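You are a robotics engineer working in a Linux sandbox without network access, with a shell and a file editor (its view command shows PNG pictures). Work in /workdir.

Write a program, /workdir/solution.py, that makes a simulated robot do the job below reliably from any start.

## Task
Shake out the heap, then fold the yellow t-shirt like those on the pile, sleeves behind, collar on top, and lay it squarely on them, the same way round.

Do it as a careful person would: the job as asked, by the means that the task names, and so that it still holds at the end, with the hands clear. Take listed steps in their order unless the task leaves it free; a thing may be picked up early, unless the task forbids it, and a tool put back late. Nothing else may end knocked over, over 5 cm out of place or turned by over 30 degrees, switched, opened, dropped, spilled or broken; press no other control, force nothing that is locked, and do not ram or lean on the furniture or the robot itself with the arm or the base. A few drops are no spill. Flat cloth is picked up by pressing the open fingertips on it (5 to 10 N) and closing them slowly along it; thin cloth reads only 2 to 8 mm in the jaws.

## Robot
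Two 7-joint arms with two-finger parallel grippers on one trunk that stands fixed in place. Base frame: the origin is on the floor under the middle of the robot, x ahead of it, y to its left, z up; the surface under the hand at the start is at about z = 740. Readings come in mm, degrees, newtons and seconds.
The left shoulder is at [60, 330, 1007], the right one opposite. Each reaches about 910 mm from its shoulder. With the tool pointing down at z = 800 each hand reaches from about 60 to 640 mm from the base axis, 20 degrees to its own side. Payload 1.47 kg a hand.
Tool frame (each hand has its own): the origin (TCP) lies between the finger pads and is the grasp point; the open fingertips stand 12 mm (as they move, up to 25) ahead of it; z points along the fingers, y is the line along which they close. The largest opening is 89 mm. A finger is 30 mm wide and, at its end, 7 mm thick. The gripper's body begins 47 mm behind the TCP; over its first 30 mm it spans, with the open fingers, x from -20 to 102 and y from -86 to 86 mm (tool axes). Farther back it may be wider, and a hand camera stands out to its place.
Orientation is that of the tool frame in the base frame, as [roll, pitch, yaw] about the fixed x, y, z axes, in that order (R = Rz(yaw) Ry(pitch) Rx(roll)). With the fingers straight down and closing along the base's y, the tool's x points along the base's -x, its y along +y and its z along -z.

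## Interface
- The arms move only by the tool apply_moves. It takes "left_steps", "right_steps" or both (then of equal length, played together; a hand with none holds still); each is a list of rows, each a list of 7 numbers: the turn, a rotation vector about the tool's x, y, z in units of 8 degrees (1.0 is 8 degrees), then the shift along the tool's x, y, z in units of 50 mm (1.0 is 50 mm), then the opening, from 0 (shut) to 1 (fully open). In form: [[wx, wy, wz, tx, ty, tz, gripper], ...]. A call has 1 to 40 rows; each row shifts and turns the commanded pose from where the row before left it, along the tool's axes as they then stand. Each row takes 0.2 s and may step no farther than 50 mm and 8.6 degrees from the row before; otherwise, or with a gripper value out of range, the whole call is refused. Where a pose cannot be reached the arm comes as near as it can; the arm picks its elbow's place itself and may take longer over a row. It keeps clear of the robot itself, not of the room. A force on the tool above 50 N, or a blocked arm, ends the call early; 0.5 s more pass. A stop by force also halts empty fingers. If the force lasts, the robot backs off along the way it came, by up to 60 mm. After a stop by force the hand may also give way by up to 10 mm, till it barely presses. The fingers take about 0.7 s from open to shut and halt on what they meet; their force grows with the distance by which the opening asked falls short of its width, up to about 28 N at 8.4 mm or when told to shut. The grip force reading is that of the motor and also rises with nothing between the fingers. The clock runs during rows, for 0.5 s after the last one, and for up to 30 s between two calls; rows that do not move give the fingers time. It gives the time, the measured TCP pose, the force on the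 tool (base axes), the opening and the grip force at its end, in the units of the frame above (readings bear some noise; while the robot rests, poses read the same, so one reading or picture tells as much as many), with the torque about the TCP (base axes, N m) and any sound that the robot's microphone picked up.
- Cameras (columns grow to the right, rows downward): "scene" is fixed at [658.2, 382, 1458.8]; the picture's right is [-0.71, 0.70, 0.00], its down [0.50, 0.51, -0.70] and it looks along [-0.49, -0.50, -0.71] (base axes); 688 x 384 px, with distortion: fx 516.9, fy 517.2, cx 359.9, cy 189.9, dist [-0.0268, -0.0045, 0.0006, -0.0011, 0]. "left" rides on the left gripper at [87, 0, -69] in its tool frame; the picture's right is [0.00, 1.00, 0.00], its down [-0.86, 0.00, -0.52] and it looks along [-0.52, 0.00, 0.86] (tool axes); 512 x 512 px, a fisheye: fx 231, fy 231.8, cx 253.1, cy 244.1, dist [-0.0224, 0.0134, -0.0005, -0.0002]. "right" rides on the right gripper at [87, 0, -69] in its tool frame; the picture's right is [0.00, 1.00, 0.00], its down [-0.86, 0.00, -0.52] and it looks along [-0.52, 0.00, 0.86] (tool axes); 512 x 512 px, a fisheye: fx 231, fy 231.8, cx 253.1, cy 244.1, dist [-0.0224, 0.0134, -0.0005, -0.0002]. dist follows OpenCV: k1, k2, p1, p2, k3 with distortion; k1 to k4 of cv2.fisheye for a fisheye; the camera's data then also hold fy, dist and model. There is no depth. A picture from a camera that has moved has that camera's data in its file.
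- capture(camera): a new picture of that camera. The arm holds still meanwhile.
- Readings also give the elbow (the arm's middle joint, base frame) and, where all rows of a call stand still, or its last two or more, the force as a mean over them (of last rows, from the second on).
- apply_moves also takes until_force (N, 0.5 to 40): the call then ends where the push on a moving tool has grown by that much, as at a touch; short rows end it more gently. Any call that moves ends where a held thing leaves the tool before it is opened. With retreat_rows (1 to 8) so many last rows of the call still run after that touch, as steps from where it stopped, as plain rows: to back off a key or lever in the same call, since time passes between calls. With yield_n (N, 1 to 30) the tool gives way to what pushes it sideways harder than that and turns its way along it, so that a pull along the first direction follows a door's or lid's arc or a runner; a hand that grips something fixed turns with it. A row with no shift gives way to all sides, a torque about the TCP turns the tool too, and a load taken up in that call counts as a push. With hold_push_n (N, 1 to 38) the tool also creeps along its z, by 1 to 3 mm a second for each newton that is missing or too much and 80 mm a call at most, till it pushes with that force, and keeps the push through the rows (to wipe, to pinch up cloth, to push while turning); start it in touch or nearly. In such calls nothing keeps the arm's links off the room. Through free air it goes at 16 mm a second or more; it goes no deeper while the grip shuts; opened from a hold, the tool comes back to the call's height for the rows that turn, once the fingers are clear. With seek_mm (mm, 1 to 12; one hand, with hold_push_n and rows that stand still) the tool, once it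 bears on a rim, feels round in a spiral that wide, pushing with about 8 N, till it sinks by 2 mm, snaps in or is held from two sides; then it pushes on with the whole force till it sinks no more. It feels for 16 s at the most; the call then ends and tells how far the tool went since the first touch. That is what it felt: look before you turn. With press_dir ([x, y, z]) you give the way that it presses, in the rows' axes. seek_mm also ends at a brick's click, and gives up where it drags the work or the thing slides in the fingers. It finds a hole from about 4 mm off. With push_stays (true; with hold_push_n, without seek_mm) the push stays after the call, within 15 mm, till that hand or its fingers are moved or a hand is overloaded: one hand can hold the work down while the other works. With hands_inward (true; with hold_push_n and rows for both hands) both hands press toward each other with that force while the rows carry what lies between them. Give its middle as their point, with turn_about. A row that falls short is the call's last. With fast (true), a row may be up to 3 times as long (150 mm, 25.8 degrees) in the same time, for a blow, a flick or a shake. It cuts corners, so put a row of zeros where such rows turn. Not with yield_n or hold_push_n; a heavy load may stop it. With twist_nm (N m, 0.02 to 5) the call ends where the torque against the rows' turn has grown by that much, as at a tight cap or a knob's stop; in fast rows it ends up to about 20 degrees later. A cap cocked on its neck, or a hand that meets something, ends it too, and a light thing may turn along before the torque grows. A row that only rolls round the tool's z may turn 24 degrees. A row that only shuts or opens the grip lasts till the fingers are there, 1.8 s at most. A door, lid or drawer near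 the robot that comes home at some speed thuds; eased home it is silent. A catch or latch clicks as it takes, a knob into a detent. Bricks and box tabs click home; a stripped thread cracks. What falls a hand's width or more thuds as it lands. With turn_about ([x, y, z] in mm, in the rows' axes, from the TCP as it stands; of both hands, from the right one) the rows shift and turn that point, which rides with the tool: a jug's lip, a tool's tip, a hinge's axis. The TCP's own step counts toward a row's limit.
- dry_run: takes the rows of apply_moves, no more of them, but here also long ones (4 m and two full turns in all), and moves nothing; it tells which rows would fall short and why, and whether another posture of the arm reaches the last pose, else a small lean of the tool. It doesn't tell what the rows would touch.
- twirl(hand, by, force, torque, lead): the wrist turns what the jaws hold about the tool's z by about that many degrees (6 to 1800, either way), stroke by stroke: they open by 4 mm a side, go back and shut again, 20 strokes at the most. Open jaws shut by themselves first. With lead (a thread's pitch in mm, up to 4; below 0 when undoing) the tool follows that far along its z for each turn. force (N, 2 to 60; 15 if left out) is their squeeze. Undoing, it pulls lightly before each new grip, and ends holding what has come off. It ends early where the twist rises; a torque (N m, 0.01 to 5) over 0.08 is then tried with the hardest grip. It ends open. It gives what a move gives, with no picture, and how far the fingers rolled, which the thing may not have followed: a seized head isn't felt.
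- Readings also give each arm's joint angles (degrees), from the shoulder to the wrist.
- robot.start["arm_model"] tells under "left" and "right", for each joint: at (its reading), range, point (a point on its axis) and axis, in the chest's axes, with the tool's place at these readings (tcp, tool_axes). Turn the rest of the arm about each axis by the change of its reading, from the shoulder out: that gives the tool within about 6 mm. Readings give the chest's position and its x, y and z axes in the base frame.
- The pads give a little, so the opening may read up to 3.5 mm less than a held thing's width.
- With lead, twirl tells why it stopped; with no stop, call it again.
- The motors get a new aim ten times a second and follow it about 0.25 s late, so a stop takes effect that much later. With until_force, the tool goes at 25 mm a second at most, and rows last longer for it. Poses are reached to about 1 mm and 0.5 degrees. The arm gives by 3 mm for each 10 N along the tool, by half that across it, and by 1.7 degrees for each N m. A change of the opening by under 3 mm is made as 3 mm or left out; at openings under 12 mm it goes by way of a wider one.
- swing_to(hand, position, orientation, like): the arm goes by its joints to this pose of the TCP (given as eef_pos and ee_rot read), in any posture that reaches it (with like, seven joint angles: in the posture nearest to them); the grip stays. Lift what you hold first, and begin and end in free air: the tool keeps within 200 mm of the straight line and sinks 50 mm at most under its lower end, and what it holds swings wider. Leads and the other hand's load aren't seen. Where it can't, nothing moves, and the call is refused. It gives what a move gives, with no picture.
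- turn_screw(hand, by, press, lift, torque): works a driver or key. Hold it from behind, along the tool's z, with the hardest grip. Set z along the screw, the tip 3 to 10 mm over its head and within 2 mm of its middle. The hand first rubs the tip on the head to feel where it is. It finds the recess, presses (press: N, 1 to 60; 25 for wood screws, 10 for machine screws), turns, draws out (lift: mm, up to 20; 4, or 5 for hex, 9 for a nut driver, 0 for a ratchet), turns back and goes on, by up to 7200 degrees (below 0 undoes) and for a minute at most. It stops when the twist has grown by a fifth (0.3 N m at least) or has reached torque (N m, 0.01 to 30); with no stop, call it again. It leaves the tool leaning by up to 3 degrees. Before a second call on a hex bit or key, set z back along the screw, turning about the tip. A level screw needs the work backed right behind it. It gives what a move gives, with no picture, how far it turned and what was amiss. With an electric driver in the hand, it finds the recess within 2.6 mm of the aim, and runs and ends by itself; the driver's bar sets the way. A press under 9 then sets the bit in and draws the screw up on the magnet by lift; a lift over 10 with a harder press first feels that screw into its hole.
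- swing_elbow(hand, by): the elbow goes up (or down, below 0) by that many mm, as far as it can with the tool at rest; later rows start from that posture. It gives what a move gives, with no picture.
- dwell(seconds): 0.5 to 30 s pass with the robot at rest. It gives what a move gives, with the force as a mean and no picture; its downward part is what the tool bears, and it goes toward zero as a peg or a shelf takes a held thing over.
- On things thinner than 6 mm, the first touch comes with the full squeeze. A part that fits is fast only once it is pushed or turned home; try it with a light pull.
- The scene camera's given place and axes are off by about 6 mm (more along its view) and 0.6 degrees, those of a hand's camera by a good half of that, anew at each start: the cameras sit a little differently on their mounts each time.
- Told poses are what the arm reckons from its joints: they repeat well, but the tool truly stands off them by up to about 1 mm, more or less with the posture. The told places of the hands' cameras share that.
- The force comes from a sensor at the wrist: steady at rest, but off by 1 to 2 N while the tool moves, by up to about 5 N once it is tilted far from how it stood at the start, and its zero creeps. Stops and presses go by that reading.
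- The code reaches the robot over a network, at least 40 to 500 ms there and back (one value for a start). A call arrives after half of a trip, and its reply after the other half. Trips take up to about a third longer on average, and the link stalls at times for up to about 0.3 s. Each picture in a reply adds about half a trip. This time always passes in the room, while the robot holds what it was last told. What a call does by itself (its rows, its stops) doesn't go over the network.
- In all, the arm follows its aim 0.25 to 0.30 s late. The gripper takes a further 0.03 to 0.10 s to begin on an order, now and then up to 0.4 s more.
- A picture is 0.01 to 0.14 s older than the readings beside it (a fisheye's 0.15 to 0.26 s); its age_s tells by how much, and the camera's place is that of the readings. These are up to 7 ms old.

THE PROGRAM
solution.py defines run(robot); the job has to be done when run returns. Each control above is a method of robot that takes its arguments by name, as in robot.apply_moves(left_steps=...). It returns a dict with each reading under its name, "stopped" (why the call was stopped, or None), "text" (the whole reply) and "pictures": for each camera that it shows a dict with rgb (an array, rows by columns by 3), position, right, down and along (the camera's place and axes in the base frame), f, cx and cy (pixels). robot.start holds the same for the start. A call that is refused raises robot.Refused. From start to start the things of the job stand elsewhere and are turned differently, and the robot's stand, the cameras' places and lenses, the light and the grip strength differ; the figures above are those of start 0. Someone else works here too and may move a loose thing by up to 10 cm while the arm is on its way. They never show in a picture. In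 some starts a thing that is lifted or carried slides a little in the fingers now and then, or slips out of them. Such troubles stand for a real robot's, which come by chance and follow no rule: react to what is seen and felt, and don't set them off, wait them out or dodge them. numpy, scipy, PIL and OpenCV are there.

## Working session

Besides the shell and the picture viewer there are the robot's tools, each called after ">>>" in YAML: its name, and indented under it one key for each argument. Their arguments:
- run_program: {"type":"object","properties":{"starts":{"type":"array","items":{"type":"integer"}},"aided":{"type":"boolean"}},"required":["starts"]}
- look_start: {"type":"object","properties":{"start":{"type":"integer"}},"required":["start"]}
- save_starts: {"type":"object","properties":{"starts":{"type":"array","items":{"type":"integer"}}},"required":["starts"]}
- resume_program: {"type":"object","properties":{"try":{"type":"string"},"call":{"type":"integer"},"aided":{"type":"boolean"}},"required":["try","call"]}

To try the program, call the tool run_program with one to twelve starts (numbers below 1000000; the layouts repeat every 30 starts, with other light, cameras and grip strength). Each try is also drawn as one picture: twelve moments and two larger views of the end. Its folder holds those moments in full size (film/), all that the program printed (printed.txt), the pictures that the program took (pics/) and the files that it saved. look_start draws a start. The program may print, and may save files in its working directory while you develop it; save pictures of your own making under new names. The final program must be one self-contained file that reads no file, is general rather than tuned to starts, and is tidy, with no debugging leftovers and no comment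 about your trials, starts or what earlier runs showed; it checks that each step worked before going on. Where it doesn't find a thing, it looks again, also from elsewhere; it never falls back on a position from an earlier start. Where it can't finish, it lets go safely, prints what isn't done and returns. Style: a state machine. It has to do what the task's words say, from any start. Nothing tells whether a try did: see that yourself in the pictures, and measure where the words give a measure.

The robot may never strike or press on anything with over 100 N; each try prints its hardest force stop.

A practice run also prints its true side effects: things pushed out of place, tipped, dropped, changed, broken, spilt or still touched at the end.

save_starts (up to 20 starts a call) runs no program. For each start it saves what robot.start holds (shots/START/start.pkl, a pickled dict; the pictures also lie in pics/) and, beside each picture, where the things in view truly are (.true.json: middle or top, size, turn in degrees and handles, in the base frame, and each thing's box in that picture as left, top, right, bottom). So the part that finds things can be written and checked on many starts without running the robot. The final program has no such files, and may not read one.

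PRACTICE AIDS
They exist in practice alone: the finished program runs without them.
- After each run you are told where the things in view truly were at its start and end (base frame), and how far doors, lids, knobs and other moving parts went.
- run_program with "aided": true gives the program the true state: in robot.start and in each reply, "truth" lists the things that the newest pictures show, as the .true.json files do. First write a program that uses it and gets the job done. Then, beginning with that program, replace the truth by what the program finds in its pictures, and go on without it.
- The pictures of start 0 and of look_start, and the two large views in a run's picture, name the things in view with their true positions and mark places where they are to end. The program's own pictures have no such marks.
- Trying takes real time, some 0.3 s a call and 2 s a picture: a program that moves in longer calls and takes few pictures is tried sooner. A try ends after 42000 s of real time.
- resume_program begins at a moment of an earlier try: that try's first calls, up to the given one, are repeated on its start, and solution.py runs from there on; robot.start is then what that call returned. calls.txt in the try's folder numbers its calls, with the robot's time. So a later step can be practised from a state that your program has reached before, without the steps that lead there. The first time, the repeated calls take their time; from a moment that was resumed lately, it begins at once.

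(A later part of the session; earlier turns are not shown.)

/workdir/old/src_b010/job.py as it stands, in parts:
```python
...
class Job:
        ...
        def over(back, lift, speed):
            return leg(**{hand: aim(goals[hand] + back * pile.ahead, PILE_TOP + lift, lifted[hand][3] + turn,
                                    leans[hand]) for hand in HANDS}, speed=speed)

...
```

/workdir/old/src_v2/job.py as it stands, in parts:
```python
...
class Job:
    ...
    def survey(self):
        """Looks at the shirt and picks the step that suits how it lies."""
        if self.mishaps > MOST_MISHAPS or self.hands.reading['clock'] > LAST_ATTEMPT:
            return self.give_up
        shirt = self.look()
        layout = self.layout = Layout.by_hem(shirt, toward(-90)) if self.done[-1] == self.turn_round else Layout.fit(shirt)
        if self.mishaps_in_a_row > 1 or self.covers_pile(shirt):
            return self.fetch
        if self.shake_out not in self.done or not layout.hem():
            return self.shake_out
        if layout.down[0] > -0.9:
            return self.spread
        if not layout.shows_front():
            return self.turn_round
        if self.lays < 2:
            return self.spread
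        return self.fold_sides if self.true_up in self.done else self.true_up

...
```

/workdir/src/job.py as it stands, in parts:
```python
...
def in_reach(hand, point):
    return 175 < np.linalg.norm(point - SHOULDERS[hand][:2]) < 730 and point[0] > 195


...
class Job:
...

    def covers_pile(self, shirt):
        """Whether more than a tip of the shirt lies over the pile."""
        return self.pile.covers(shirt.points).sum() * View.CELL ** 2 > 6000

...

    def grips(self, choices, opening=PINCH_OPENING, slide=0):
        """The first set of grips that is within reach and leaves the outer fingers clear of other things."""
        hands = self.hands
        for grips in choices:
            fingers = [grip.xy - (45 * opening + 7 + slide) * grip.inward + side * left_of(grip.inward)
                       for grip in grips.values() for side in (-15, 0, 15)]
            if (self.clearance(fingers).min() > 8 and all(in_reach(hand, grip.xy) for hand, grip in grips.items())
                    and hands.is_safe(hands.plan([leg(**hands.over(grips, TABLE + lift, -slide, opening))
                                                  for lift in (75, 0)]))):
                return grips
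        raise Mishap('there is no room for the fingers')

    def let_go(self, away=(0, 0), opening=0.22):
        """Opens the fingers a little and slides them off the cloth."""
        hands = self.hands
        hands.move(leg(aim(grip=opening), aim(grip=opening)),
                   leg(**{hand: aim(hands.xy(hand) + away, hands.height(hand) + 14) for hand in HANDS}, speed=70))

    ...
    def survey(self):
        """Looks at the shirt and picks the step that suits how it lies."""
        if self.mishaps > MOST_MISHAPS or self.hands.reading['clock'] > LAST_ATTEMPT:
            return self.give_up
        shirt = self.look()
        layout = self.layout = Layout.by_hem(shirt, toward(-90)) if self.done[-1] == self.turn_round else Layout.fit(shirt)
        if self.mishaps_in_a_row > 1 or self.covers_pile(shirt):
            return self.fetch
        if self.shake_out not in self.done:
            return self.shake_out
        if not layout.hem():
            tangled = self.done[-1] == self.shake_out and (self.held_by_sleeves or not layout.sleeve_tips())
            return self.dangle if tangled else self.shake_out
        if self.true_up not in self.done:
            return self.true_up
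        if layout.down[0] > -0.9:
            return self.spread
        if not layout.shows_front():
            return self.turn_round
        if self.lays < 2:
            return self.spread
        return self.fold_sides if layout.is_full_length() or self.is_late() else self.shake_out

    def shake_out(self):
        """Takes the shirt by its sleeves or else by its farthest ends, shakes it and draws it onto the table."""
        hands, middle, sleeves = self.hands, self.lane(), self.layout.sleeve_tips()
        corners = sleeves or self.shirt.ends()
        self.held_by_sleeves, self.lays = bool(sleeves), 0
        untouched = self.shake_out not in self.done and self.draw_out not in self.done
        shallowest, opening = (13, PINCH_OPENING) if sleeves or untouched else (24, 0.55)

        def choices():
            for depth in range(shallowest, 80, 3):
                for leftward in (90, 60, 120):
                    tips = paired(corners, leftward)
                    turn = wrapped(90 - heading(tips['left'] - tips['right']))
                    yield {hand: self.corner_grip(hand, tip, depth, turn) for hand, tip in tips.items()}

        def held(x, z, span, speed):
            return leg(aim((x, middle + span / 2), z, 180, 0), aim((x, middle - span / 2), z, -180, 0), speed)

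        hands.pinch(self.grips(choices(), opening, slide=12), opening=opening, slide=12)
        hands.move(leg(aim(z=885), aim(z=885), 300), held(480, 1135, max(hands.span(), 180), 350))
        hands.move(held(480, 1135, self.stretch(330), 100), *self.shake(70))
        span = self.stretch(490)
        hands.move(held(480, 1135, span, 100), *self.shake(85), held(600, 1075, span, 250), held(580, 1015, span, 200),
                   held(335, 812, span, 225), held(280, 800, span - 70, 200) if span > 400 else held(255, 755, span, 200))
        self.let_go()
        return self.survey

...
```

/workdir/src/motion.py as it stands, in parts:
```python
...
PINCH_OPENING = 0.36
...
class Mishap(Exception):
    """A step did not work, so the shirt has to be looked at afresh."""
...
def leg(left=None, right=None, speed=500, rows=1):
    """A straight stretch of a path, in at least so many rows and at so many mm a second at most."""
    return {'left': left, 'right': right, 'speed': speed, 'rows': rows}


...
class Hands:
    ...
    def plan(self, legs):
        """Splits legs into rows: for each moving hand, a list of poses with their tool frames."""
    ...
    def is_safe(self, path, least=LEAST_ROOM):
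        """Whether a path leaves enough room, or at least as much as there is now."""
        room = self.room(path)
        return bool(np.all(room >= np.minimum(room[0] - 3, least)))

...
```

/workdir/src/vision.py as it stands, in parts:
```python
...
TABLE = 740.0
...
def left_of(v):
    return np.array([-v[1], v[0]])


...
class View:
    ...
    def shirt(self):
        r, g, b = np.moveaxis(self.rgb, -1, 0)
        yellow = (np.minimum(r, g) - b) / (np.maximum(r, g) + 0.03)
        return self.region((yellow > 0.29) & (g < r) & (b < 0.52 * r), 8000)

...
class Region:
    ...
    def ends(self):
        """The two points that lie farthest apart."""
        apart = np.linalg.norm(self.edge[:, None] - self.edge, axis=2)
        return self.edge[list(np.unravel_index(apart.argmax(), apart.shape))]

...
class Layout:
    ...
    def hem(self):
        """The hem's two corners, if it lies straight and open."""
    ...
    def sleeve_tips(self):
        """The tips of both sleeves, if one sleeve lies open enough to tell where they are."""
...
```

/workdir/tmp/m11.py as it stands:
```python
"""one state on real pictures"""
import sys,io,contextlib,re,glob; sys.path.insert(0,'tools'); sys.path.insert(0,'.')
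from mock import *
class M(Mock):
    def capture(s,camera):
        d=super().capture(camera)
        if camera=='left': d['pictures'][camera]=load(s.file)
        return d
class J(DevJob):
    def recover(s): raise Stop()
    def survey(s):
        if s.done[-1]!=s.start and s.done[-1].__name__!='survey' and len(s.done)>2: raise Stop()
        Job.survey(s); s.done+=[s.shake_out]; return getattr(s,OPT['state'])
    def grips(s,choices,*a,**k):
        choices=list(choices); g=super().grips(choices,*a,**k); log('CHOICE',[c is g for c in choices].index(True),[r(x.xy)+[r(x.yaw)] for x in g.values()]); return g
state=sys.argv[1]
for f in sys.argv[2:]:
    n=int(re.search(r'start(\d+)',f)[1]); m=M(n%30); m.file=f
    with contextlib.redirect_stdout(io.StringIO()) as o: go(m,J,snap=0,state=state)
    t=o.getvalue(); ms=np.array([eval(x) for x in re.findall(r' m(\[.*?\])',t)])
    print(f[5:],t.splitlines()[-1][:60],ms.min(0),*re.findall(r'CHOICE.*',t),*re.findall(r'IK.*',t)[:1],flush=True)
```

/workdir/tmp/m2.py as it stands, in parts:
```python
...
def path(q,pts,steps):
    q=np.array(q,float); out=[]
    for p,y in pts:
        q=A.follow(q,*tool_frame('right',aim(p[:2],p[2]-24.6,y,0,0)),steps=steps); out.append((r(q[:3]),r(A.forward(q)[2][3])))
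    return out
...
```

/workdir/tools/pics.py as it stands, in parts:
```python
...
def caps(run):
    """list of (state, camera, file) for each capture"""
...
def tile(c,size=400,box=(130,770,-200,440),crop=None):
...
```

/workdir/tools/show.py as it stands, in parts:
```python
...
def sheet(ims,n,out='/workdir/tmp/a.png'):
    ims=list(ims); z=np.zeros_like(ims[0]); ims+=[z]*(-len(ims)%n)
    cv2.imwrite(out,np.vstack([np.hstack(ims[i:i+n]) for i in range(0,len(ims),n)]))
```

```bash
cd /workdir && awk '/== fetch/{f=1} f' runs/021_start112/log.txt | cut -c1-210 | head -75; echo; awk '/== fetch/{f=1} f' runs/021_start113/log.txt | cut -c1-210 | head -50
```

```text
== fetch
69 ap2 t=158.1 l[390,110,1159] F[0,0,0] g32.3|r[420,-344,1125] F[0,0,0] g32.8 e[0,-324,1299] j[-5,-22,2] m[194,92]  
70 cap right
     T [[413, -303, 786], [433, -365, 789], [411, -288, 802], [434, -341, 786], [478, -302, 783]] 0.3 818.0 C [[248, -309, 799], [317, -469, 804], [515, -383, 793], [433, -217, 792]]
71 ap3 t=160.2 l[391,388,1158] F[0,0,0] g32.3|r[421,-343,1125] F[0,0,0] g32.8 e[1,-323,1299] j[-5,-22,2] m[336,91]  
72 ap6 t=162.0 l[391,388,1158] F[0,0,0] g32.3|r[386,-342,815] F[-1,0,8] g44.8 e[56,-328,1305] j[-4,-11,2] m[556,87]  
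73 ap23 t=172.8 l[391,388,1159] F[0,0,0] g32.3|r[387,-342,816] F[1,0,7] g8.0 e[56,-328,1305] j[-4,-11,2] m[567,87]  
== draw_out
74 ap13 t=176.8 l[390,390,1159] F[0,0,0] g32.3|r[511,65,1269] F[0,0,0] g4.5 e[170,-261,1275] j[21,16,29] m[247,87]  
75 ap26 t=182.8 l[390,390,1159] F[0,0,0] g32.3|r[237,72,788] F[0,0,2] g4.5 e[144,-243,1279] j[32,15,33] m[209,149]  
76 ap2 t=184.8 l[390,390,1173] F[0,0,0] g19.5|r[238,74,801] F[0,0,0] g19.5 e[136,-248,1283] j[32,13,34] m[291,167]  
== survey
77 ap6 t=187.4 l[391,111,1160] F[0,0,0] g31.7|r[418,-202,1121] F[0,0,0] g31.7 e[20,-332,1302] j[11,-18,7] m[194,79]  
78 sw0 t=188.5 l[391,112,1160] F[0,0,0] g31.7|r[421,-200,1125] F[0,0,0] g31.7 e[19,-317,1301] j[1,-18,15]   
79 cap left
     T [[426, 100, 742], [446, 83, 757], [273, 84, 781], [383, 60, 775], [310, 126, 798]] 0.18 814.0 C [[199, 104, 760], [235, 22, 761], [439, 41, 751], [446, 94, 757]]
   fit 289 area 259 [164, 108, 209] front False hem None [[0, 0, 0, 0], [8, 7, 0, 0]]
== shake_out
80 ap9 t=192.3 l[241,77,772] F[0,0,8] g51.2|r[380,88,772] F[1,-1,7] g49.9 e[217,-225,1237] j[26,30,28] m[21,98]  
   MARGIN [-17, 190] rows [8, 0] of 8 first [21, 190]
MISHAP the arms have no room for a move
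== recover
81 ap5 t=199.7 l[259,82,889] F[0,1,0] g32.0|r[383,53,888] F[0,0,0] g31.7 e[153,-270,1283] j[18,13,34] m[9,144] stopped in row 5 (right hand): the held thing left 
82 ap3 t=200.8 l[263,134,901] F[2,2,-1] g32.0|r[392,81,898] F[2,2,2] g31.7 e[172,-253,1272] j[22,18,32] m[8,146] stopped in row 3 (left hand): the force on the too 
MISHAP a move ended early
== recover
83 ap2 t=202.6 l[261,130,900] F[0,0,0] g32.0|r[387,74,895] F[0,0,0] g31.7 e[164,-261,1277] j[20,16,34] m[7,162]  
   MARGIN [-1, 154] rows [1, 0] of 3 first [4, 154]
84 ap3 t=203.8 l[264,278,896] F[0,0,0] g32.0|r[387,74,895] F[0,0,0] g31.7 e[163,-261,1277] j[20,16,34] m[-1,154]  
== survey
85 ap4 t=205.3 l[391,112,1158] F[0,0,0] g32.0|r[436,-213,1112] F[0,0,0] g31.7 e[26,-316,1302] j[-2,-16,15] m[54,97]  
MISHAP a move ended early
== recover
86 ap2 t=206.3 l[391,113,1158] F[0,0,0] g32.0|r[436,-213,1112] F[0,0,0] g31.7 e[26,-316,1302] j[-2,-16,15] m[216,99]  
87 ap3 t=207.5 l[391,263,1158] F[0,0,0] g32.0|r[436,-212,1112] F[0,0,0] g31.7 e[26,-316,1302] j[-2,-16,15] m[215,99]  
== survey
88 ap2 t=209.3 l[391,112,1159] F[0,0,0] g32.0|r[420,-198,1126] F[0,0,0] g31.7 e[16,-314,1301] j[-1,-18,17] m[194,99]  
89 cap left
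     T [[424, 100, 742], [442, 81, 755], [276, 86, 782], [382, 59, 777], [323, 115, 796]] 0.17 814.0 C [[210, 118, 758], [237, 21, 758], [429, 30, 746], [443, 92, 756]]
   fit 287 area 259 [468, 69, 38] front False hem None [[0, 0, 0, 0], [9, 6, 1, 0]]
== fetch
90 ap1 t=210.8 l[390,111,1159] F[-1,0,0] g32.0|r[420,-299,1125] F[0,0,0] g31.7 e[1,-318,1299] j[-5,-22,8] m[195,98]  
91 ap7 t=213.6 l[272,74,809] F[0,0,0] g44.5|r[420,-298,1125] F[0,0,0] g31.7 e[2,-318,1299] j[-5,-22,8] m[286,97]  
92 ap23 t=219.4 l[273,73,781] F[0,0,6] g8.3|r[420,-298,1125] F[0,0,0] g31.7 e[1,-318,1299] j[-5,-22,8] m[318,97]  
== draw_out
93 ap12 t=223.2 l[516,78,1271] F[0,1,-1] g8.0|r[420,-300,1125] F[0,0,0] g31.7 e[1,-318,1299] j[-5,-22,8] m[257,97]  
94 ap26 t=229.2 l[239,76,788] F[0,0,1] g7.7|r[420,-299,1125] F[0,0,0] g31.7 e[1,-318,1299] j[-5,-22,8] m[262,97]  
95 ap2 t=230.4 l[239,75,801] F[0,0,0] g19.5|r[420,-300,1139] F[0,0,0] g19.5 e[4,-318,1299] j[-5,-21,8] m[340,97]  
== survey
96 ap5 t=232.0 l[390,110,1156] F[0,0,0] g32.3|r[420,-200,1124] F[0,0,0] g32.3 e[16,-314,1301] j[-1,-18,17] m[194,97]  
97 cap left
     T [[415, 102, 742], [482, 102, 753], [252, 77, 766], [394, 46, 770], [273, 122, 791]] 0.24 805.0 C [[214, 112, 764], [252, 2, 759], [487, 36, 754], [479, 112, 751]]
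   fit 380 area 348 [211, 20, 340] front False hem None [[10, 10, 0, 0], [0, 0, 0, 0]]
== shake_out
98 ap8 t=235.1 l[243,79,769] F[-1,0,9] g52.0|r[432,72,771] F[1,0,5] g49.6 e[237,-231,1225] j[22,34,27] m[68,101]  
99 ap8 t=238.1 l[265,76,776] F[-5,3,24] g19.2|r[413,81,775] F[2,-1,10] g9.9 e[229,-228,1230] j[24,32,27] m[27,184]  
   MARGIN [-7, 138] rows [5, 6] of 8 first [30, 187]
100 ap8 t=240.4 l[481,166,1151] F[0,0,-1] g9.9|r[480,-14,1153] F[0,0,0] g8.8 e[170,-270,1277] j[19,15,23] m[-7,138]  
101 ap15 t=242.3 l[481,189,1151] F[0,-2,0] g9.9|r[480,-36,1154] F[0,2,0] g8.8 e[157,-280,1284] j[17,12,22] m[60,117] stopped in row 7 (left hand): the force on the too 
102 ap9 t=244.8 l[480,183,1151] F[0,-1,0] g9.9|r[480,-33,1154] F[0,1,0] g8.8 e[156,-279,1284] j[17,12,22] m[94,128]  
103 ap28 t=246.2 l[480,188,1150] F[0,-2,0] g9.9|r[480,-39,1153] F[0,2,0] g8.8 e[152,-282,1286] j[17,10,21] m[95,101] stopped in row 4 (left hand): the force on the too 
104 ap25 t=251.9 l[257,183,782] F[2,0,6] g9.9|r[256,-34,781] F[1,0,2] g8.8 e[93,-284,1299] j[26,1,31] m[96,122]  
105 ap2 t=254.7 l[256,185,794] F[0,0,0] g20.0|r[256,-34,794] F[0,0,0] g20.0 e[79,-291,1301] j[26,-2,31] m[96,125]  
== survey
106 ap5 t=257.2 l[391,111,1160] F[0,0,0] g32.0|r[420,-201,1125] F[0,0,0] g32.0 e[23,-335,1302] j[14,-17,5] m[96,69]  
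107 sw0 t=258.4 l[391,111,1160] F[0,0,0] g32.0|r[420,-200,1124] F[0,0,0] g32.0 e[16,-318,1301] j[1,-18,15]   
108 sw0 t=259.4 l[390,110,1160] F[0,0,0] g32.0|r[419,-200,1124] F[0,0,0] g32.0 e[17,-318,1301] j[1,-18,15]   
109 cap left
     T [[284, -42, 742], [279, -29, 780], [283, 169, 764], [245, 78, 764], [323, 115, 777]] 0.28 807.0 C [[193, 205, 746], [211, -36, 750], [313, -27, 745], [331, 219, 765]]
   fit 345 area 395 [618, 77, 93] front False hem None [[0, 0, 6, 10], [0, 0, 0, 6]]
== dangle
110 ap1 t=260.9 l[391,111,1160] F[0,0,0] g32.0|r[420,-300,1125] F[0,0,0] g32.0 e[1,-322,1299] j[-2,-22,6] m[195,93]  
111 ap8 t=263.2 l[351,56,770] F[0,0,0] g32.0|r[420,-300,1125] F[0,0,0] g32.0 e[1,-322,1299] j[-2,-22,6] m[266,93]  
112 ap8 t=265.4 l[339,59,767] F[1,0,5] g2.4|r[420,-300,1125] F[0,0,0] g32.0 e[1,-322,1299] j[-2,-22,6] m[294,93]  
== draw_out

== fetch
108 ap1 t=278.9 l[390,113,1157] F[0,0,0] g32.5|r[420,-228,1124] F[0,0,0] g32.5 e[10,-318,1300] j[0,-20,13] m[194,97]  
109 cap right
     T [[422, -160, 783], [433, -292, 798], [432, -212, 796], [408, -245, 797], [489, -230, 783]] 0.3 820.0 C [[262, -153, 809], [277, -337, 798], [500, -305, 795], [468, -132, 785]]
110 ap3 t=281.7 l[390,391,1156] F[0,0,0] g32.5|r[420,-229,1124] F[0,0,0] g32.5 e[10,-318,1300] j[0,-20,13] m[222,97]  
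111 ap6 t=283.8 l[390,391,1156] F[0,0,0] g32.5|r[386,-227,814] F[-2,0,9] g44.8 e[67,-314,1304] j[1,-8,17] m[501,97]  
112 ap23 t=290.3 l[390,391,1156] F[0,0,0] g32.5|r[386,-228,817] F[0,-1,7] g8.1 e[65,-314,1304] j[1,-9,17] m[537,101]  
== draw_out
113 ap12 t=294.4 l[389,392,1156] F[0,0,0] g32.5|r[512,91,1269] F[1,-1,-2] g7.6 e[175,-256,1271] j[21,18,32] m[225,94]  
114 ap26 t=300.4 l[389,393,1156] F[0,0,0] g32.5|r[240,100,789] F[0,0,1] g7.3 e[158,-228,1269] j[34,19,32] m[187,160]  
115 ap2 t=301.9 l[389,393,1170] F[0,0,0] g19.3|r[239,100,802] F[0,0,-1] g19.3 e[151,-235,1274] j[34,17,34] m[271,180]  
== survey
116 ap6 t=304.8 l[391,115,1158] F[1,0,0] g31.9|r[420,-200,1122] F[0,0,0] g31.6 e[21,-330,1302] j[10,-17,8] m[193,82]  
117 cap left
     T [[446, 137, 751], [460, 36, 762], [285, 115, 785], [266, 100, 760], [339, 127, 772]] 0.26 799.0 C [[229, 164, 762], [244, 12, 753], [457, 29, 753], [445, 143, 742]]
   fit 284 area 386 [298, 429, 190] front False hem None [[0, 0, 5, 8], [0, 0, 0, 6]]
== shake_out
118 ap8 t=309.0 l[241,115,768] F[0,-1,6] g50.4|r[397,68,768] F[1,0,4] g49.6 e[209,-222,1241] j[31,28,20] m[45,85]  
119 ap8 t=312.1 l[264,110,775] F[-1,1,16] g11.2|r[378,78,770] F[2,-1,8] g5.9 e[201,-218,1244] j[33,28,20] m[1,193]  
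   MARGIN [-15, 146] rows [4, 6] of 8 first [1, 196]
MISHAP the arms have no room for a move
== recover
120 ap5 t=316.5 l[278,109,887] F[0,0,0] g31.9|r[383,42,889] F[0,0,-1] g5.3 e[141,-267,1286] j[26,10,24] m[1,147]  
121 ap3 t=317.9 l[285,257,888] F[0,0,0] g31.9|r[382,42,889] F[0,0,-1] g5.3 e[141,-267,1286] j[26,10,24] m[8,148]  
== draw_out
122 ap10 t=320.9 l[392,386,1154] F[0,0,0] g31.9|r[514,93,1265] F[1,-1,-2] g5.3 e[170,-246,1270] j[31,18,18] m[89,131]  
123 ap26 t=327.2 l[392,387,1154] F[0,0,0] g31.9|r[238,96,785] F[0,0,0] g5.3 e[140,-220,1272] j[46,17,21] m[179,168]  
124 ap2 t=328.6 l[392,386,1167] F[0,0,0] g19.9|r[238,97,799] F[0,0,-1] g19.3 e[135,-227,1276] j[45,16,22] m[271,187]  
== survey
125 ap6 t=331.5 l[392,108,1152] F[0,0,0] g32.5|r[423,-199,1120] F[0,0,0] g31.9 e[31,-345,1303] j[23,-16,-2] m[193,62]  
126 sw0 t=333.7 l[392,109,1152] F[0,0,0] g32.5|r[420,-200,1124] F[0,0,0] g31.9 e[17,-318,1301] j[1,-18,15]   
127 cap left
     T [[385, 80, 776], [234, 47, 771], [462, 140, 768], [586, 170, 753], [442, 55, 745]] 0.35 796.0 C [[196, 75, 746], [451, 26, 762], [586, 183, 742], [213, 119, 750]]
   fit 360 area 488 [311, 199, 200] front False hem None [[5, 0, 0, 0], [9, 9, 0, 0]]
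== shake_out
128 ap9 t=337.8 l[528,143,764] F[2,0,8] g49.6|r[236,96,770] F[-1,0,5] g50.1 e[180,-230,1260] j[28,23,39] m[106,98]  
129 ap8 t=340.4 l[509,130,767] F[1,2,9] g3.9|r[258,100,775] F[-2,0,9] g8.1 e[187,-229,1257] j[27,24,38] m[75,187]  
130 ap9 t=343.9 l[481,223,1156] F[0,0,0] g3.9|r[483,-29,1153] F[0,0,-1] g7.3 e[171,-286,1280] j[6,15,37] m[54,124]  
131 ap8 t=346.6 l[482,259,1155] F[0,-1,0] g3.9|r[483,-64,1153] F[0,1,-1] g7.3 e[148,-297,1289] j[1,9,35] m[133,117] stopped in row 8 (left hand): the force on the too 
```

```bash
cd /workdir && cat > tmp/u3.py <<'E'
"""left pictures after a given state in dev runs"""
import sys; sys.path.insert(0,'/workdir/tools')
from pics import *
b=sys.argv[1]; N=int(sys.argv[3]); S=2000//N; ims=[]
for n in eval(sys.argv[2]):
    C=[c for c in caps(f'/workdir/runs/{b}_start{n}') if c[1]=='left']
    k=[i for i,c in enumerate(C) if c[0]=='fold_sides'][-1]
    row=[cv2.resize(tile(c,S,box=(150,730,-180,400)),(S,S)) for c in C[k+1:]][:N]
    ims+=row+[np.zeros((S,S,3),'u1')]*(-len(row)%N)
sheet(ims,N,'/workdir/tmp/a.png')
E
python tmp/u3.py 021 "(115,123,101,121,118,122,112,117,113)" 9; grep -h -E "camera|length" runs/021_start{115,123,101,121,112,117,113,118,122,106,70,105}/log.txt | tr -s ' ' | tr '\n' ' ' | sed 's/camera/\ncamera/g'
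```

```text
 length 392  
camera {'left': [-3.8, 3.1], 'right': [0.8, 5.0]}  length 393  length 425  length 426  length 398  length 393  
camera {'left': [-6.1, -4.4], 'right': [-0.6, -0.5]}  length 393  length 421  length 420  length 394  length 393  
camera {'left': [-4.1, 3.1], 'right': [0.7, 2.5]}  length 392  length 422  length 427  length 394  length 393  
camera {'left': [-2.9, 2.0], 'right': [0.0, -2.6]}  length 394  length 427  length 432  length 341  length 394  
camera {'left': [5.6, 2.3], 'right': [0.7, 2.0]}  length 394  length 426  length 428  length 394  
camera {'left': [3.7, -3.8], 'right': [-1.8, 4.3]}  length 393  length 424  length 431  length 392  length 392  
camera {'left': [1.9, 3.1], 'right': [5.9, -5.3]}  length 393  length 419  length 398  length 426  length 429  length 397  
camera {'left': [2.2, 2.9], 'right': [-1.4, 5.6]}  length 398  length 420  length 390  length 430  length 397  length 397  
camera {'left': [-1.1, -1.6], 'right': [-2.5, -1.1]}  length 398  length 418  length 397  length 429  length 399  length 397  
camera {'left': [4.5, -0.3], 'right': [-6.4, 10.0]}  length 397  length 431  length 394  length 434  length 397  
camera {'left': [-2.8, -0.0], 'right': [0.1, 1.4]}  length 398  length 424  length 401  length 428  length 397  
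camera {'left': [5.0, -0.3], 'right': [-1.9, 4.9]}  length 397  length 423  length 405  length 428 
```

View /workdir/tmp/a.png

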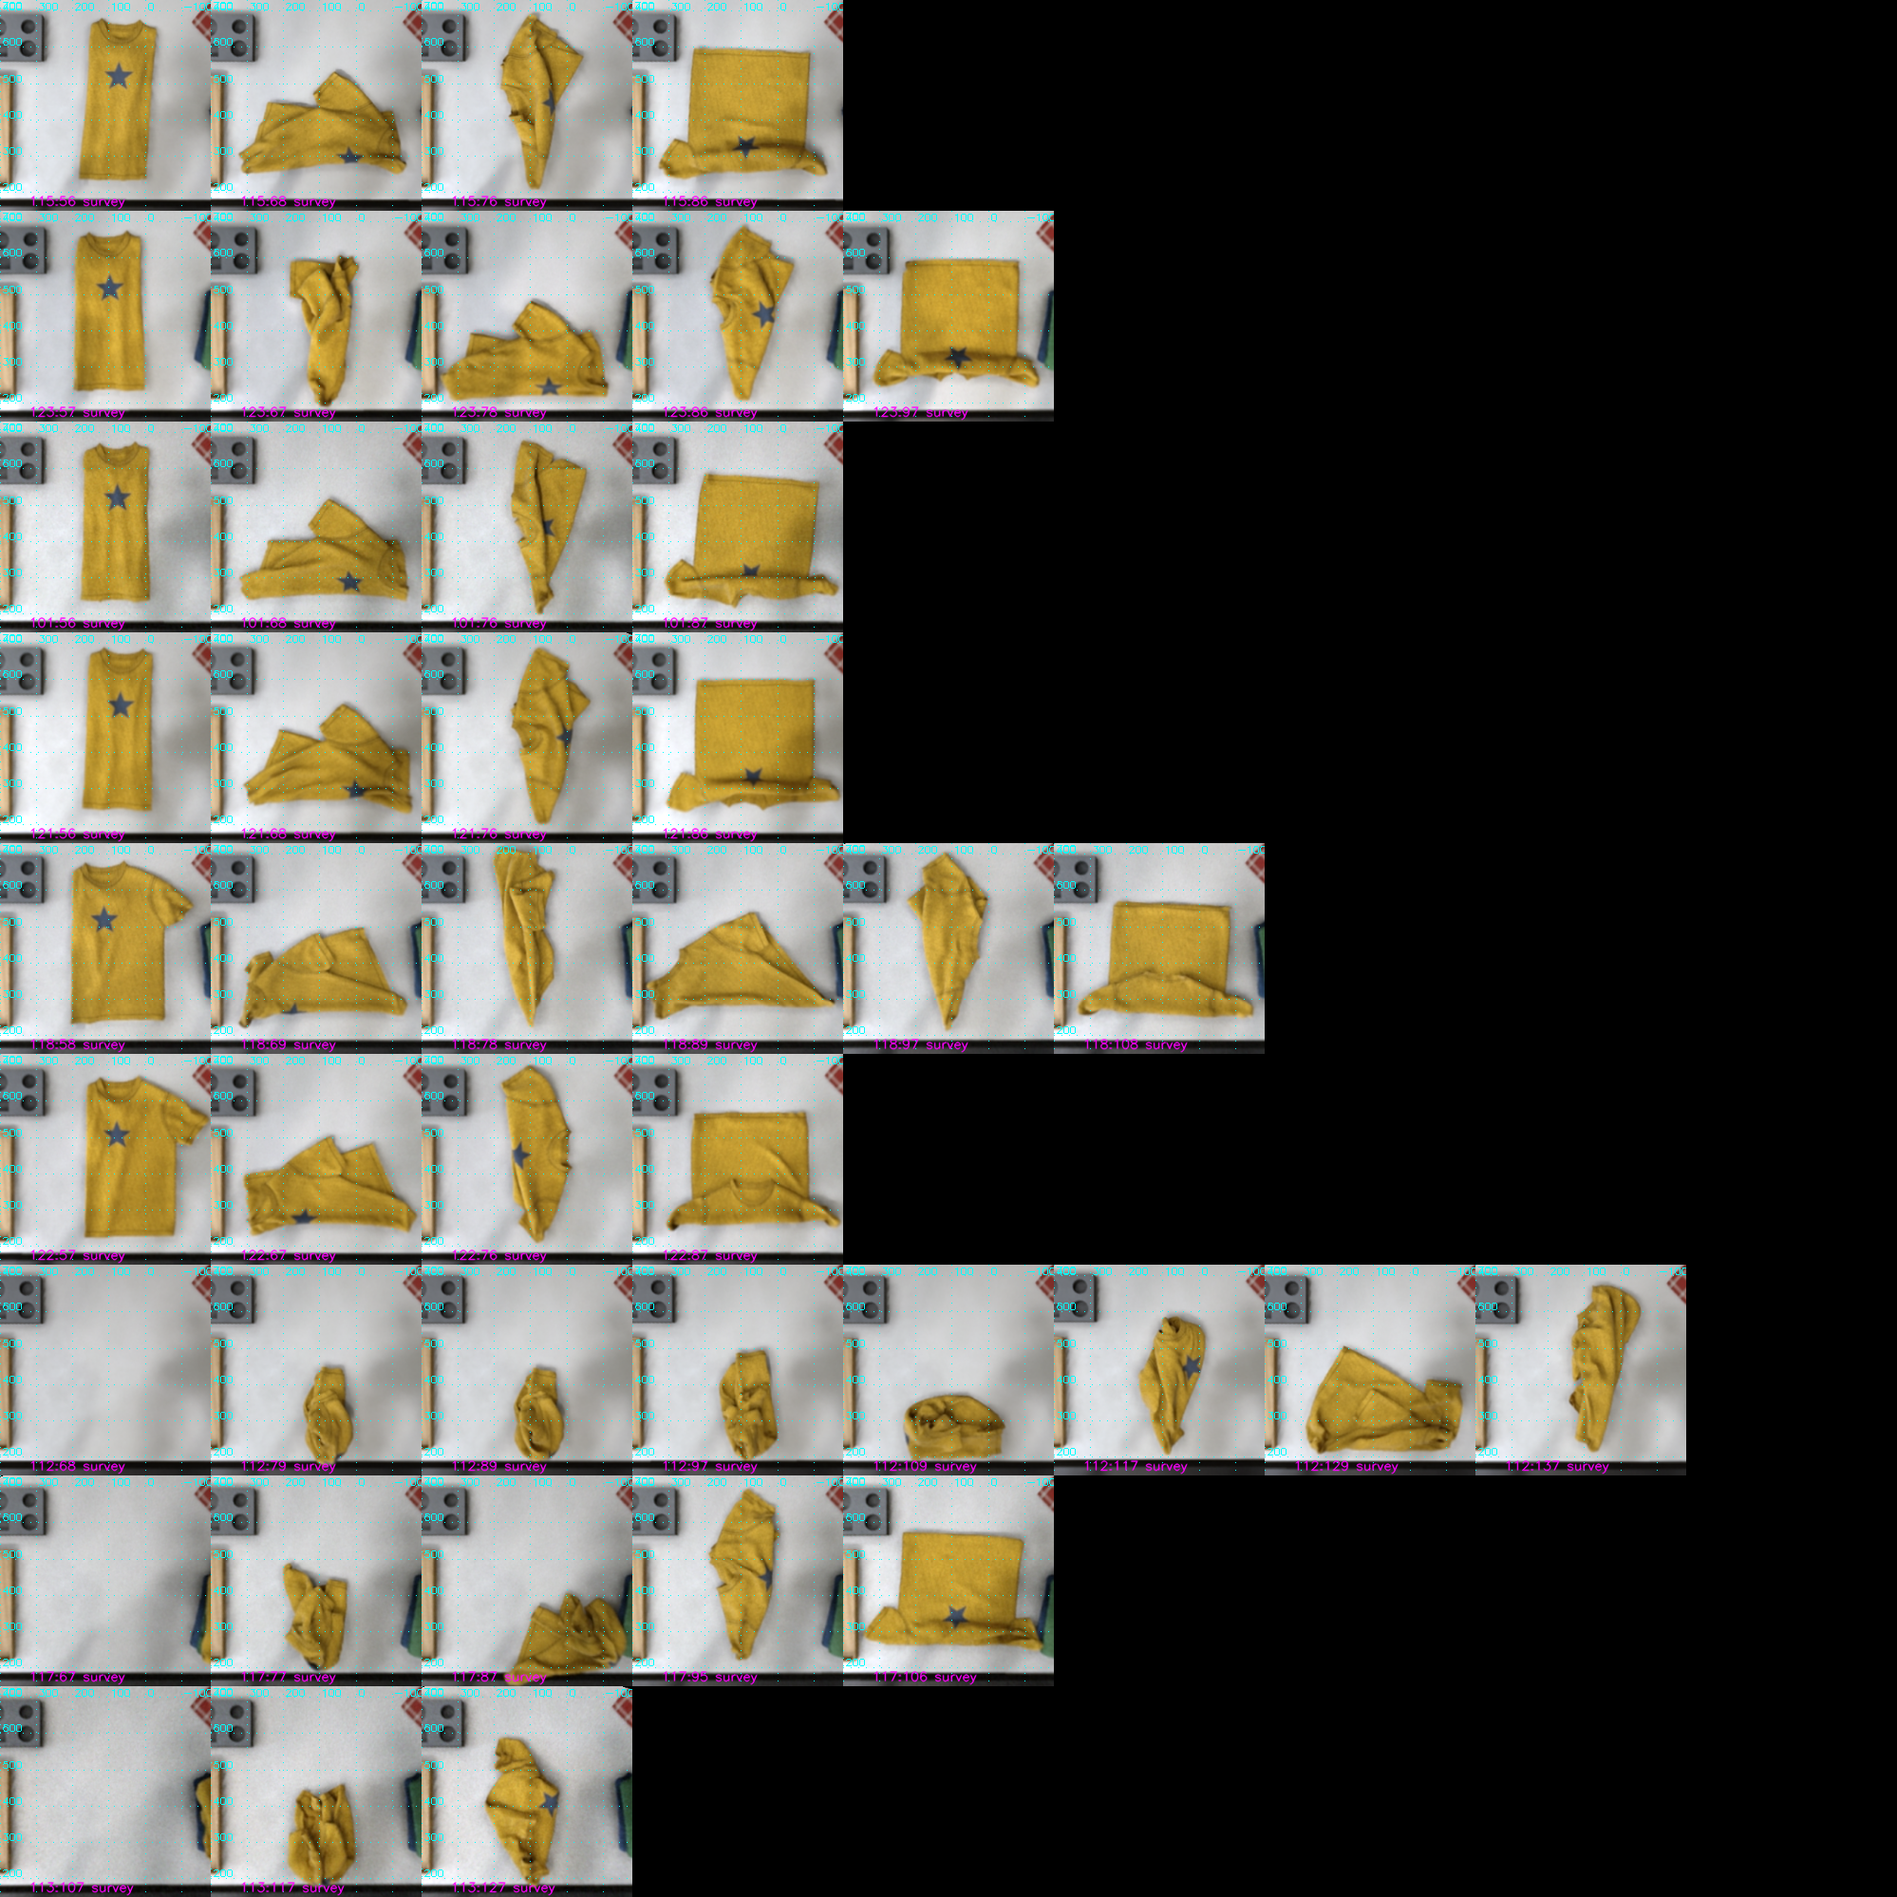

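```bash
cd /workdir && sed -n '/== spread/,/== draw_out/p' runs/021_start113/log.txt | cut -c1-220 | head -32; echo; grep -B8 -A1 "MISHAP the cloth" runs/021_start123/log.txt | cut -c1-220; python - <<'E'
import re,glob,collections,numpy as np
M=collections.defaultdict(list); G=collections.defaultdict(list)
for b in ('018','021'):
  for f in sorted(glob.glob(f'/workdir/runs/{b}_start*/log.txt')):
    st=None;k=0;seen=collections.Counter();prev=None
    for l in open(f):
        if l.startswith('== '):
            if st not in('survey',None): prev=st
            st=l[3:].strip(); k=0; seen[st]+=1; continue
        m=re.search(r' ap\d+ .*? g([\d.]+)\|.*? g([\d.]+) .* m\[(-?\d+),',l)
        if m:
            k+=1; key=(st,'first' if st=='shake_out' and seen[st]==1 else 'after '+str(prev) if st in('spread','shake_out') else '')
            if k<=2: M[key].append(int(m[3]))
            if k==2 and st in('spread','turn_round'): G[(b,*key)]+=[float(m[1]),float(m[2])]
for k,v in M.items(): print(k,len(v),sorted(v)[:6])
for k,v in G.items(): print(k,sorted(v))
E
```

```text
== spread
24 ap7 t=57.4 l[548,230,770] F[0,0,0] g38.4|r[541,-45,771] F[0,0,0] g38.4 e[253,-262,1223] j[15,34,17] m[48,94]  
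25 ap8 t=59.9 l[533,231,766] F[1,0,6] g3.6|r[527,-44,767] F[2,0,7] g6.4 e[247,-263,1229] j[15,32,17] m[48,152]  
26 ap10 t=63.6 l[440,237,1250] F[0,0,0] g3.6|r[441,-36,1249] F[0,0,-1] g3.1 e[159,-272,1282] j[19,13,26] m[49,125]  
27 ap32 t=70.9 l[262,239,774] F[1,0,1] g3.6|r[261,-37,774] F[0,0,2] g2.8 e[103,-282,1298] j[22,3,33] m[48,121]  
28 ap4 t=73.0 l[234,238,788] F[0,0,0] g19.6|r[231,-38,788] F[0,0,0] g19.9 e[69,-292,1302] j[25,-4,36] m[45,121]  
== survey
29 ap6 t=75.9 l[389,109,1156] F[0,0,0] g31.6|r[419,-197,1122] F[0,0,0] g31.9 e[17,-310,1301] j[-3,-18,19] m[44,75]  
30 sw0 t=77.3 l[390,110,1159] F[0,0,0] g31.6|r[419,-197,1122] F[0,0,0] g31.9 e[17,-310,1301] j[-3,-18,19]   
31 cap left
     T [[245, 252, 762], [248, -50, 762], [487, -42, 741], [548, 292, 763], [645, 91, 742]] 0.86 775.0 C [[229, 240, 751], [238, -49, 759], [660, 38, 742], [555, 301, 754]]
   fit 673 area 1292 [644, 88, 90] front True hem 300 [[9, 0, 10, 10], [3, 0, 0, 9]]
   length 419
== spread
32 ap7 t=80.8 l[235,234,775] F[0,0,0] g37.5|r[231,-26,768] F[0,0,2] g38.4 e[102,-278,1297] j[22,3,37] m[29,81]  
33 ap8 t=83.2 l[250,235,768] F[-2,-1,8] g1.7|r[248,-27,768] F[-2,0,8] g2.8 e[111,-277,1295] j[21,5,36] m[33,135]  
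34 ap10 t=87.0 l[438,234,1252] F[0,0,0] g0.0|r[441,-32,1251] F[0,0,-1] g2.5 e[156,-273,1283] j[19,12,26] m[32,86] stopped in row 10 (left hand): the held thing left 
MISHAP the cloth slipped out of a hand
== recover
35 ap2 t=89.3 l[438,234,1252] F[0,0,0] g31.9|r[442,-32,1251] F[0,0,-1] g2.5 e[157,-273,1283] j[19,13,26] m[43,142]  
36 ap2 t=91.3 l[438,299,1252] F[0,0,0] g31.9|r[442,-33,1251] F[0,0,-1] g2.5 e[156,-274,1283] j[18,12,26] m[43,142]  
== draw_out
== spread
64 ap7 t=165.6 l[560,234,771] F[0,0,0] g38.4|r[552,-47,770] F[0,0,0] g38.1 e[258,-260,1218] j[15,35,16] m[54,93]  
65 ap8 t=168.1 l[546,235,766] F[1,0,6] g3.6|r[537,-46,767] F[1,0,5] g5.6 e[252,-262,1224] j[15,33,17] m[54,153]  
66 ap10 t=171.2 l[439,241,1251] F[-1,0,0] g3.6|r[439,-41,1251] F[0,0,0] g3.6 e[156,-274,1283] j[19,12,25] m[56,126]  
67 ap32 t=178.7 l[262,240,773] F[0,0,1] g3.1|r[262,-42,774] F[1,0,2] g3.6 e[100,-283,1298] j[22,2,32] m[55,120]  
68 ap4 t=180.6 l[234,239,788] F[0,1,0] g19.3|r[231,-42,787] F[0,0,0] g19.6 e[65,-294,1302] j[25,-4,35] m[52,119]  
== survey
69 ap6 t=183.5 l[389,108,1156] F[0,0,0] g31.6|r[418,-197,1121] F[0,0,0] g31.9 e[14,-310,1300] j[-3,-19,19] m[51,73]  
70 sw0 t=185.7 l[390,110,1160] F[0,0,0] g31.6|r[418,-197,1121] F[0,0,0] g31.9 e[14,-310,1300] j[-3,-19,19]   
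71 cap left

56 ap2 t=135.1 l[390,111,1160] F[0,0,0] g32.0|r[420,-200,1125] F[0,0,0] g32.0 e[17,-316,1301] j[0,-18,16] m[194,99]  
57 cap left
     T [[242, 160, 742], [244, 59, 741], [572, 157, 755], [562, 82, 746], [666, 108, 742]] 0.53 763.0 C [[243, 205, 743], [245, 9, 754], [661, 20, 748], [662, 184, 752]]
   fit 306 area 768 [667, 28, 89] front True hem None [[2, 0, 10, 10], [0, 0, 0, 2]]
== shake_out
58 ap10 t=139.8 l[265,176,768] F[0,1,1] g49.2|r[653,55,770] F[0,0,1] g49.2 e[317,-205,1090] j[22,64,23] m[176,99]  
59 ap8 t=142.1 l[282,160,768] F[-2,2,10] g5.5|r[635,57,769] F[1,0,6] g2.8 e[313,-208,1105] j[22,61,23] m[225,207]  
60 ap8 t=144.7 l[481,283,1155] F[0,0,-1] g4.8|r[479,-82,1156] F[0,0,0] g0.0 e[130,-295,1294] j[16,5,16] m[172,119] stopped in row 8 (right hand): the held thing left 
MISHAP the cloth slipped out of a hand
== recover
('start', '') 24 [193, 194, 194, 194, 194, 194]
('survey', '') 192 [5, 28, 31, 37, 37, 38]
('shake_out', 'first') 48 [4, 35, 38, 38, 38, 40]
('spread', 'after shake_out') 32 [8, 8, 28, 28, 35, 35]
('turn_round', '') 36 [97, 99, 100, 101, 101, 102]
('shake_out', 'after turn_round') 4 [176, 177, 183, 198]
('shake_out', 'after shake_out') 10 [102, 135, 170, 177, 188, 194]
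('spread', 'after turn_round') 30 [59, 63, 68, 68, 69, 70]
('true_up', '') 43 [133, 133, 133, 133, 133, 133]
('fold_sides', '') 42 [25, 29, 32, 33, 35, 38]
('stack', '') 30 [174, 174, 174, 174, 174, 174]
('inspect', '') 28 [3, 8, 9, 15, 18, 19]
('recover', '') 26 [-1, 1, 7, 8, 8, 9]
('draw_out', '') 38 [89, 108, 109, 132, 179, 183]
('shake_out', 'after draw_out') 35 [1, 21, 27, 32, 44, 45]
('fetch', '') 10 [193, 194, 194, 194, 195, 217]
('spread', 'after spread') 20 [29, 32, 33, 35, 35, 36]
('spread', 'after true_up') 24 [40, 40, 41, 41, 41, 41]
('shake_out', 'after recover') 12 [173, 176, 176, 176, 180, 180]
('dangle', '') 20 [193, 193, 193, 193, 194, 194]
('018', 'spread', 'after shake_out') [2.0, 2.2, 3.0, 3.1, 3.2, 3.3, 3.5, 4.0, 4.0, 4.1, 4.3, 4.4, 5.1, 5.5, 5.9, 5.9, 6.0, 6.1, 6.3, 6.5, 6.7, 6.8, 6.8, 6.8, 6.8, 6.9, 6.9, 7.0, 7.1, 7.1]
('018', 'turn_round', '') [2.1, 2.1, 2.2, 2.3, 2.4, 2.7, 2.7, 2.9, 2.9, 3.0, 3.0, 3.0, 3.2, 3.2, 3.3, 3.3, 3.6, 4.1, 4.3, 4.8, 5.3, 5.6, 5.7, 6.0, 6.8, 6.8]
('018', 'spread', 'after turn_round') [2.2, 2.2, 2.2, 2.5, 3.3, 3.6, 3.6, 3.6, 3.6, 3.6, 3.6, 4.1, 4.4, 4.8, 5.7, 5.7, 6.5, 6.5, 6.8, 7.3]
('018', 'spread', 'after spread') [1.9, 3.0, 3.1, 5.7]
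('021', 'spread', 'after true_up') [2.0, 2.3, 2.3, 2.4, 2.7, 2.7, 2.8, 2.8, 2.9, 2.9, 3.1, 3.6, 5.6, 5.9, 6.0, 6.2, 6.4, 6.4, 6.4, 6.5, 6.8, 6.8, 7.7, 7.7]
('021', 'spread', 'after spread') [1.7, 2.0, 2.3, 2.3, 2.3, 2.3, 2.5, 2.5, 2.8, 2.9, 2.9, 3.1, 3.2, 3.2, 3.2, 3.3]
('021', 'turn_round', '') [2.0, 2.1, 2.3, 2.3, 2.7, 2.7, 2.8, 2.9, 3.1, 3.2]
('021', 'spread', 'after turn_round') [2.3, 2.9, 2.9, 2.9, 3.1, 3.1, 3.3, 3.6, 3.9, 6.8]
('021', 'spread', 'after shake_out') [3.6, 5.6]
```

```bash
cd /workdir && grep -h -A2 -E "== (spread|shake_out)" runs/018_start*/log.txt runs/021_start*/log.txt | grep -E " m\[(-?[0-9]|[12][0-9])," | cut -c1-150; python - <<'E'
p='/workdir/src/job.py'; s=open(p).read()
old=s[s.index("        if self.shake_out not in self.done:\n            return self.shake_out"):s.index("        if self.true_up not in self.done:")]
s=s.replace(old,'''        if self.shake_out not in self.done or not layout.hem():
            return self.dangle if self.is_tangled() else self.shake_out
''')
s=s.replace('''    def covers_pile(self, shirt):
''','''    def is_untouched(self):
        return self.shake_out not in self.done and self.draw_out not in self.done

    def is_tangled(self):
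        """Whether a shake has just failed to open the shirt, or it has come to lie too bunched up for two hands."""
        if self.done[-1] == self.shake_out and (self.held_by_sleeves or not self.layout.sleeve_tips()):
            return True
        return not self.is_untouched() and np.linalg.norm(np.subtract(*self.shirt.ends())) < 330

    def covers_pile(self, shirt):
''')
s=s.replace('''        untouched = self.shake_out not in self.done and self.draw_out not in self.done
        shallowest, opening = (13, PINCH_OPENING) if sleeves or untouched else (24, 0.55)''','''        shallowest, opening = (13, PINCH_OPENING) if sleeves or self.is_untouched() else (24, 0.55)''')
old=s[s.index("    def grips(self"):s.index("    def let_go(self")]
s=s.replace(old,'''    def grips(self, choices, opening=PINCH_OPENING, slide=0):
        """The first set of grips that is within reach and leaves the hands clear of other things and of each other."""
        hands = self.hands
        stages = [(TABLE + 75, -slide, opening), (TABLE, -slide, opening), (TABLE, 40 * opening, 0)]
        for grips in choices:
            fingers = [grip.xy - (45 * opening + 7 + slide) * grip.inward + side * left_of(grip.inward)
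                       for grip in grips.values() for side in (-15, 0, 15)]
            if (self.clearance(fingers).min() > 8 and all(in_reach(hand, grip.xy) for hand, grip in grips.items())
                    and hands.is_safe(hands.plan([leg(**hands.over(grips, *stage)) for stage in stages]), (12, -5))):
                return grips
        raise Mishap('there is no room for the fingers')

''')
open(p,'w').write(s)
E
python tmp/m11.py shake_out runs/020_start1*/pics/007_left.png runs/019_start1*/pics/007_left.png 2>&1 | cut -c1-140
```

```text
18 ap8 t=47.1 l[542,248,771] F[0,0,0] g32.6|r[567,15,771] F[0,0,0] g31.8 e[283,-244,1184] j[16,44,23] m[8,96]  
19 ap8 t=49.6 l[530,246,767] F[2,0,6] g5.5|r[555,14,767] F[1,0,5] g3.3 e[279,-246,1191] j[16,42,23] m[8,168]  
16 ap8 t=41.1 l[428,128,771] F[2,0,11] g3.6|r[264,119,775] F[-4,-1,17] g8.4 e[188,-216,1250] j[32,26,34] m[4,199]  
35 ap7 t=87.3 l[543,256,770] F[0,0,0] g31.9|r[561,0,771] F[0,0,0] g32.3 e[267,-236,1199] j[21,40,15] m[28,85]  
36 ap8 t=89.6 l[531,254,768] F[2,0,6] g7.1|r[549,-1,766] F[1,1,5] g3.1 e[262,-237,1204] j[21,39,15] m[28,177]  
80 ap9 t=192.3 l[241,77,772] F[0,0,8] g51.2|r[380,88,772] F[1,-1,7] g49.9 e[217,-225,1237] j[26,30,28] m[21,98]  
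99 ap8 t=238.1 l[265,76,776] F[-5,3,24] g19.2|r[413,81,775] F[2,-1,10] g9.9 e[229,-228,1230] j[24,32,27] m[27,184]  
32 ap7 t=80.8 l[235,234,775] F[0,0,0] g37.5|r[231,-26,768] F[0,0,2] g38.4 e[102,-278,1297] j[22,3,37] m[29,81]  
119 ap8 t=312.1 l[264,110,775] F[-1,1,16] g11.2|r[378,78,770] F[2,-1,8] g5.9 e[201,-218,1244] j[33,28,20] m[1,193]  
020_start112/pics/007_left.png beg so TIME [39 92] CHOICE 0 [[345, 154, 210], [449, -14, -179]]
020_start113/pics/007_left.png beg so TIME [38 98] CHOICE 0 [[339, 156, 212], [446, -10, -175]]
020_start114/pics/007_left.png beg so TIME [35 91] CHOICE 0 [[341, 153, 208], [446, -12, -171]]
020_start115/pics/007_left.png beg so TIME [38 95] CHOICE 0 [[337, 154, 209], [442, -12, -175]]
020_start116/pics/007_left.png beg so TIME [37 93] CHOICE 0 [[338, 145, 188], [448, -19, -149]]
020_start117/pics/007_left.png beg so TIME [37 98] CHOICE 0 [[344, 147, 207], [449, -19, -174]]
020_start118/pics/007_left.png beg so TIME [38 94] CHOICE 0 [[341, 150, 182], [449, -14, -150]]
020_start119/pics/007_left.png beg so TIME [40 87] CHOICE 0 [[339, 150, 183], [449, -16, -150]]
020_start120/pics/007_left.png beg so TIME [39 88] CHOICE 0 [[337, 146, 181], [444, -19, -152]]
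020_start121/pics/007_left.png beg so TIME [37 92] CHOICE 0 [[336, 153, 208], [441, -13, -175]]
020_start122/pics/007_left.png beg so TIME [38 88] CHOICE 0 [[336, 146, 183], [445, -17, -150]]
020_start123/pics/007_left.png beg so TIME [34 97] CHOICE 0 [[336, 145, 209], [443, -17, -169]]
019_start100/pics/007_left.png beg so TIME [38 88] CHOICE 0 [[336, 153, 186], [446, -11, -150]]
019_start101/pics/007_left.png beg so TIME [36 92] CHOICE 0 [[336, 155, 208], [440, -11, -173]]
019_start102/pics/007_left.png beg so TIME [37 98] CHOICE 0 [[338, 151, 207], [444, -15, -173]]
019_start103/pics/007_left.png beg so TIME [40 95] CHOICE 0 [[333, 149, 186], [443, -18, -152]]
019_start104/pics/007_left.png beg so TIME [39 87] CHOICE 0 [[340, 152, 183], [450, -11, -150]]
019_start105/pics/007_left.png beg so TIME [36 88] CHOICE 0 [[342, 145, 188], [451, -18, -150]]
019_start106/pics/007_left.png beg so TIME [40 87] CHOICE 0 [[341, 148, 181], [451, -18, -149]]
019_start107/pics/007_left.png beg so !there is no room for t! rec TIME [194  98]
019_start108/pics/007_left.png beg so TIME [37 90] CHOICE 0 [[341, 153, 208], [450, -13, -167]]
019_start109/pics/007_left.png beg so TIME [37 92] CHOICE 0 [[341, 152, 212], [446, -13, -178]]
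019_start110/pics/007_left.png beg so TIME [35 91] CHOICE 0 [[341, 151, 210], [448, -13, -171]]
019_start111/pics/007_left.png beg so TIME [37 88] CHOICE 0 [[341, 150, 181], [447, -13, -151]]
```

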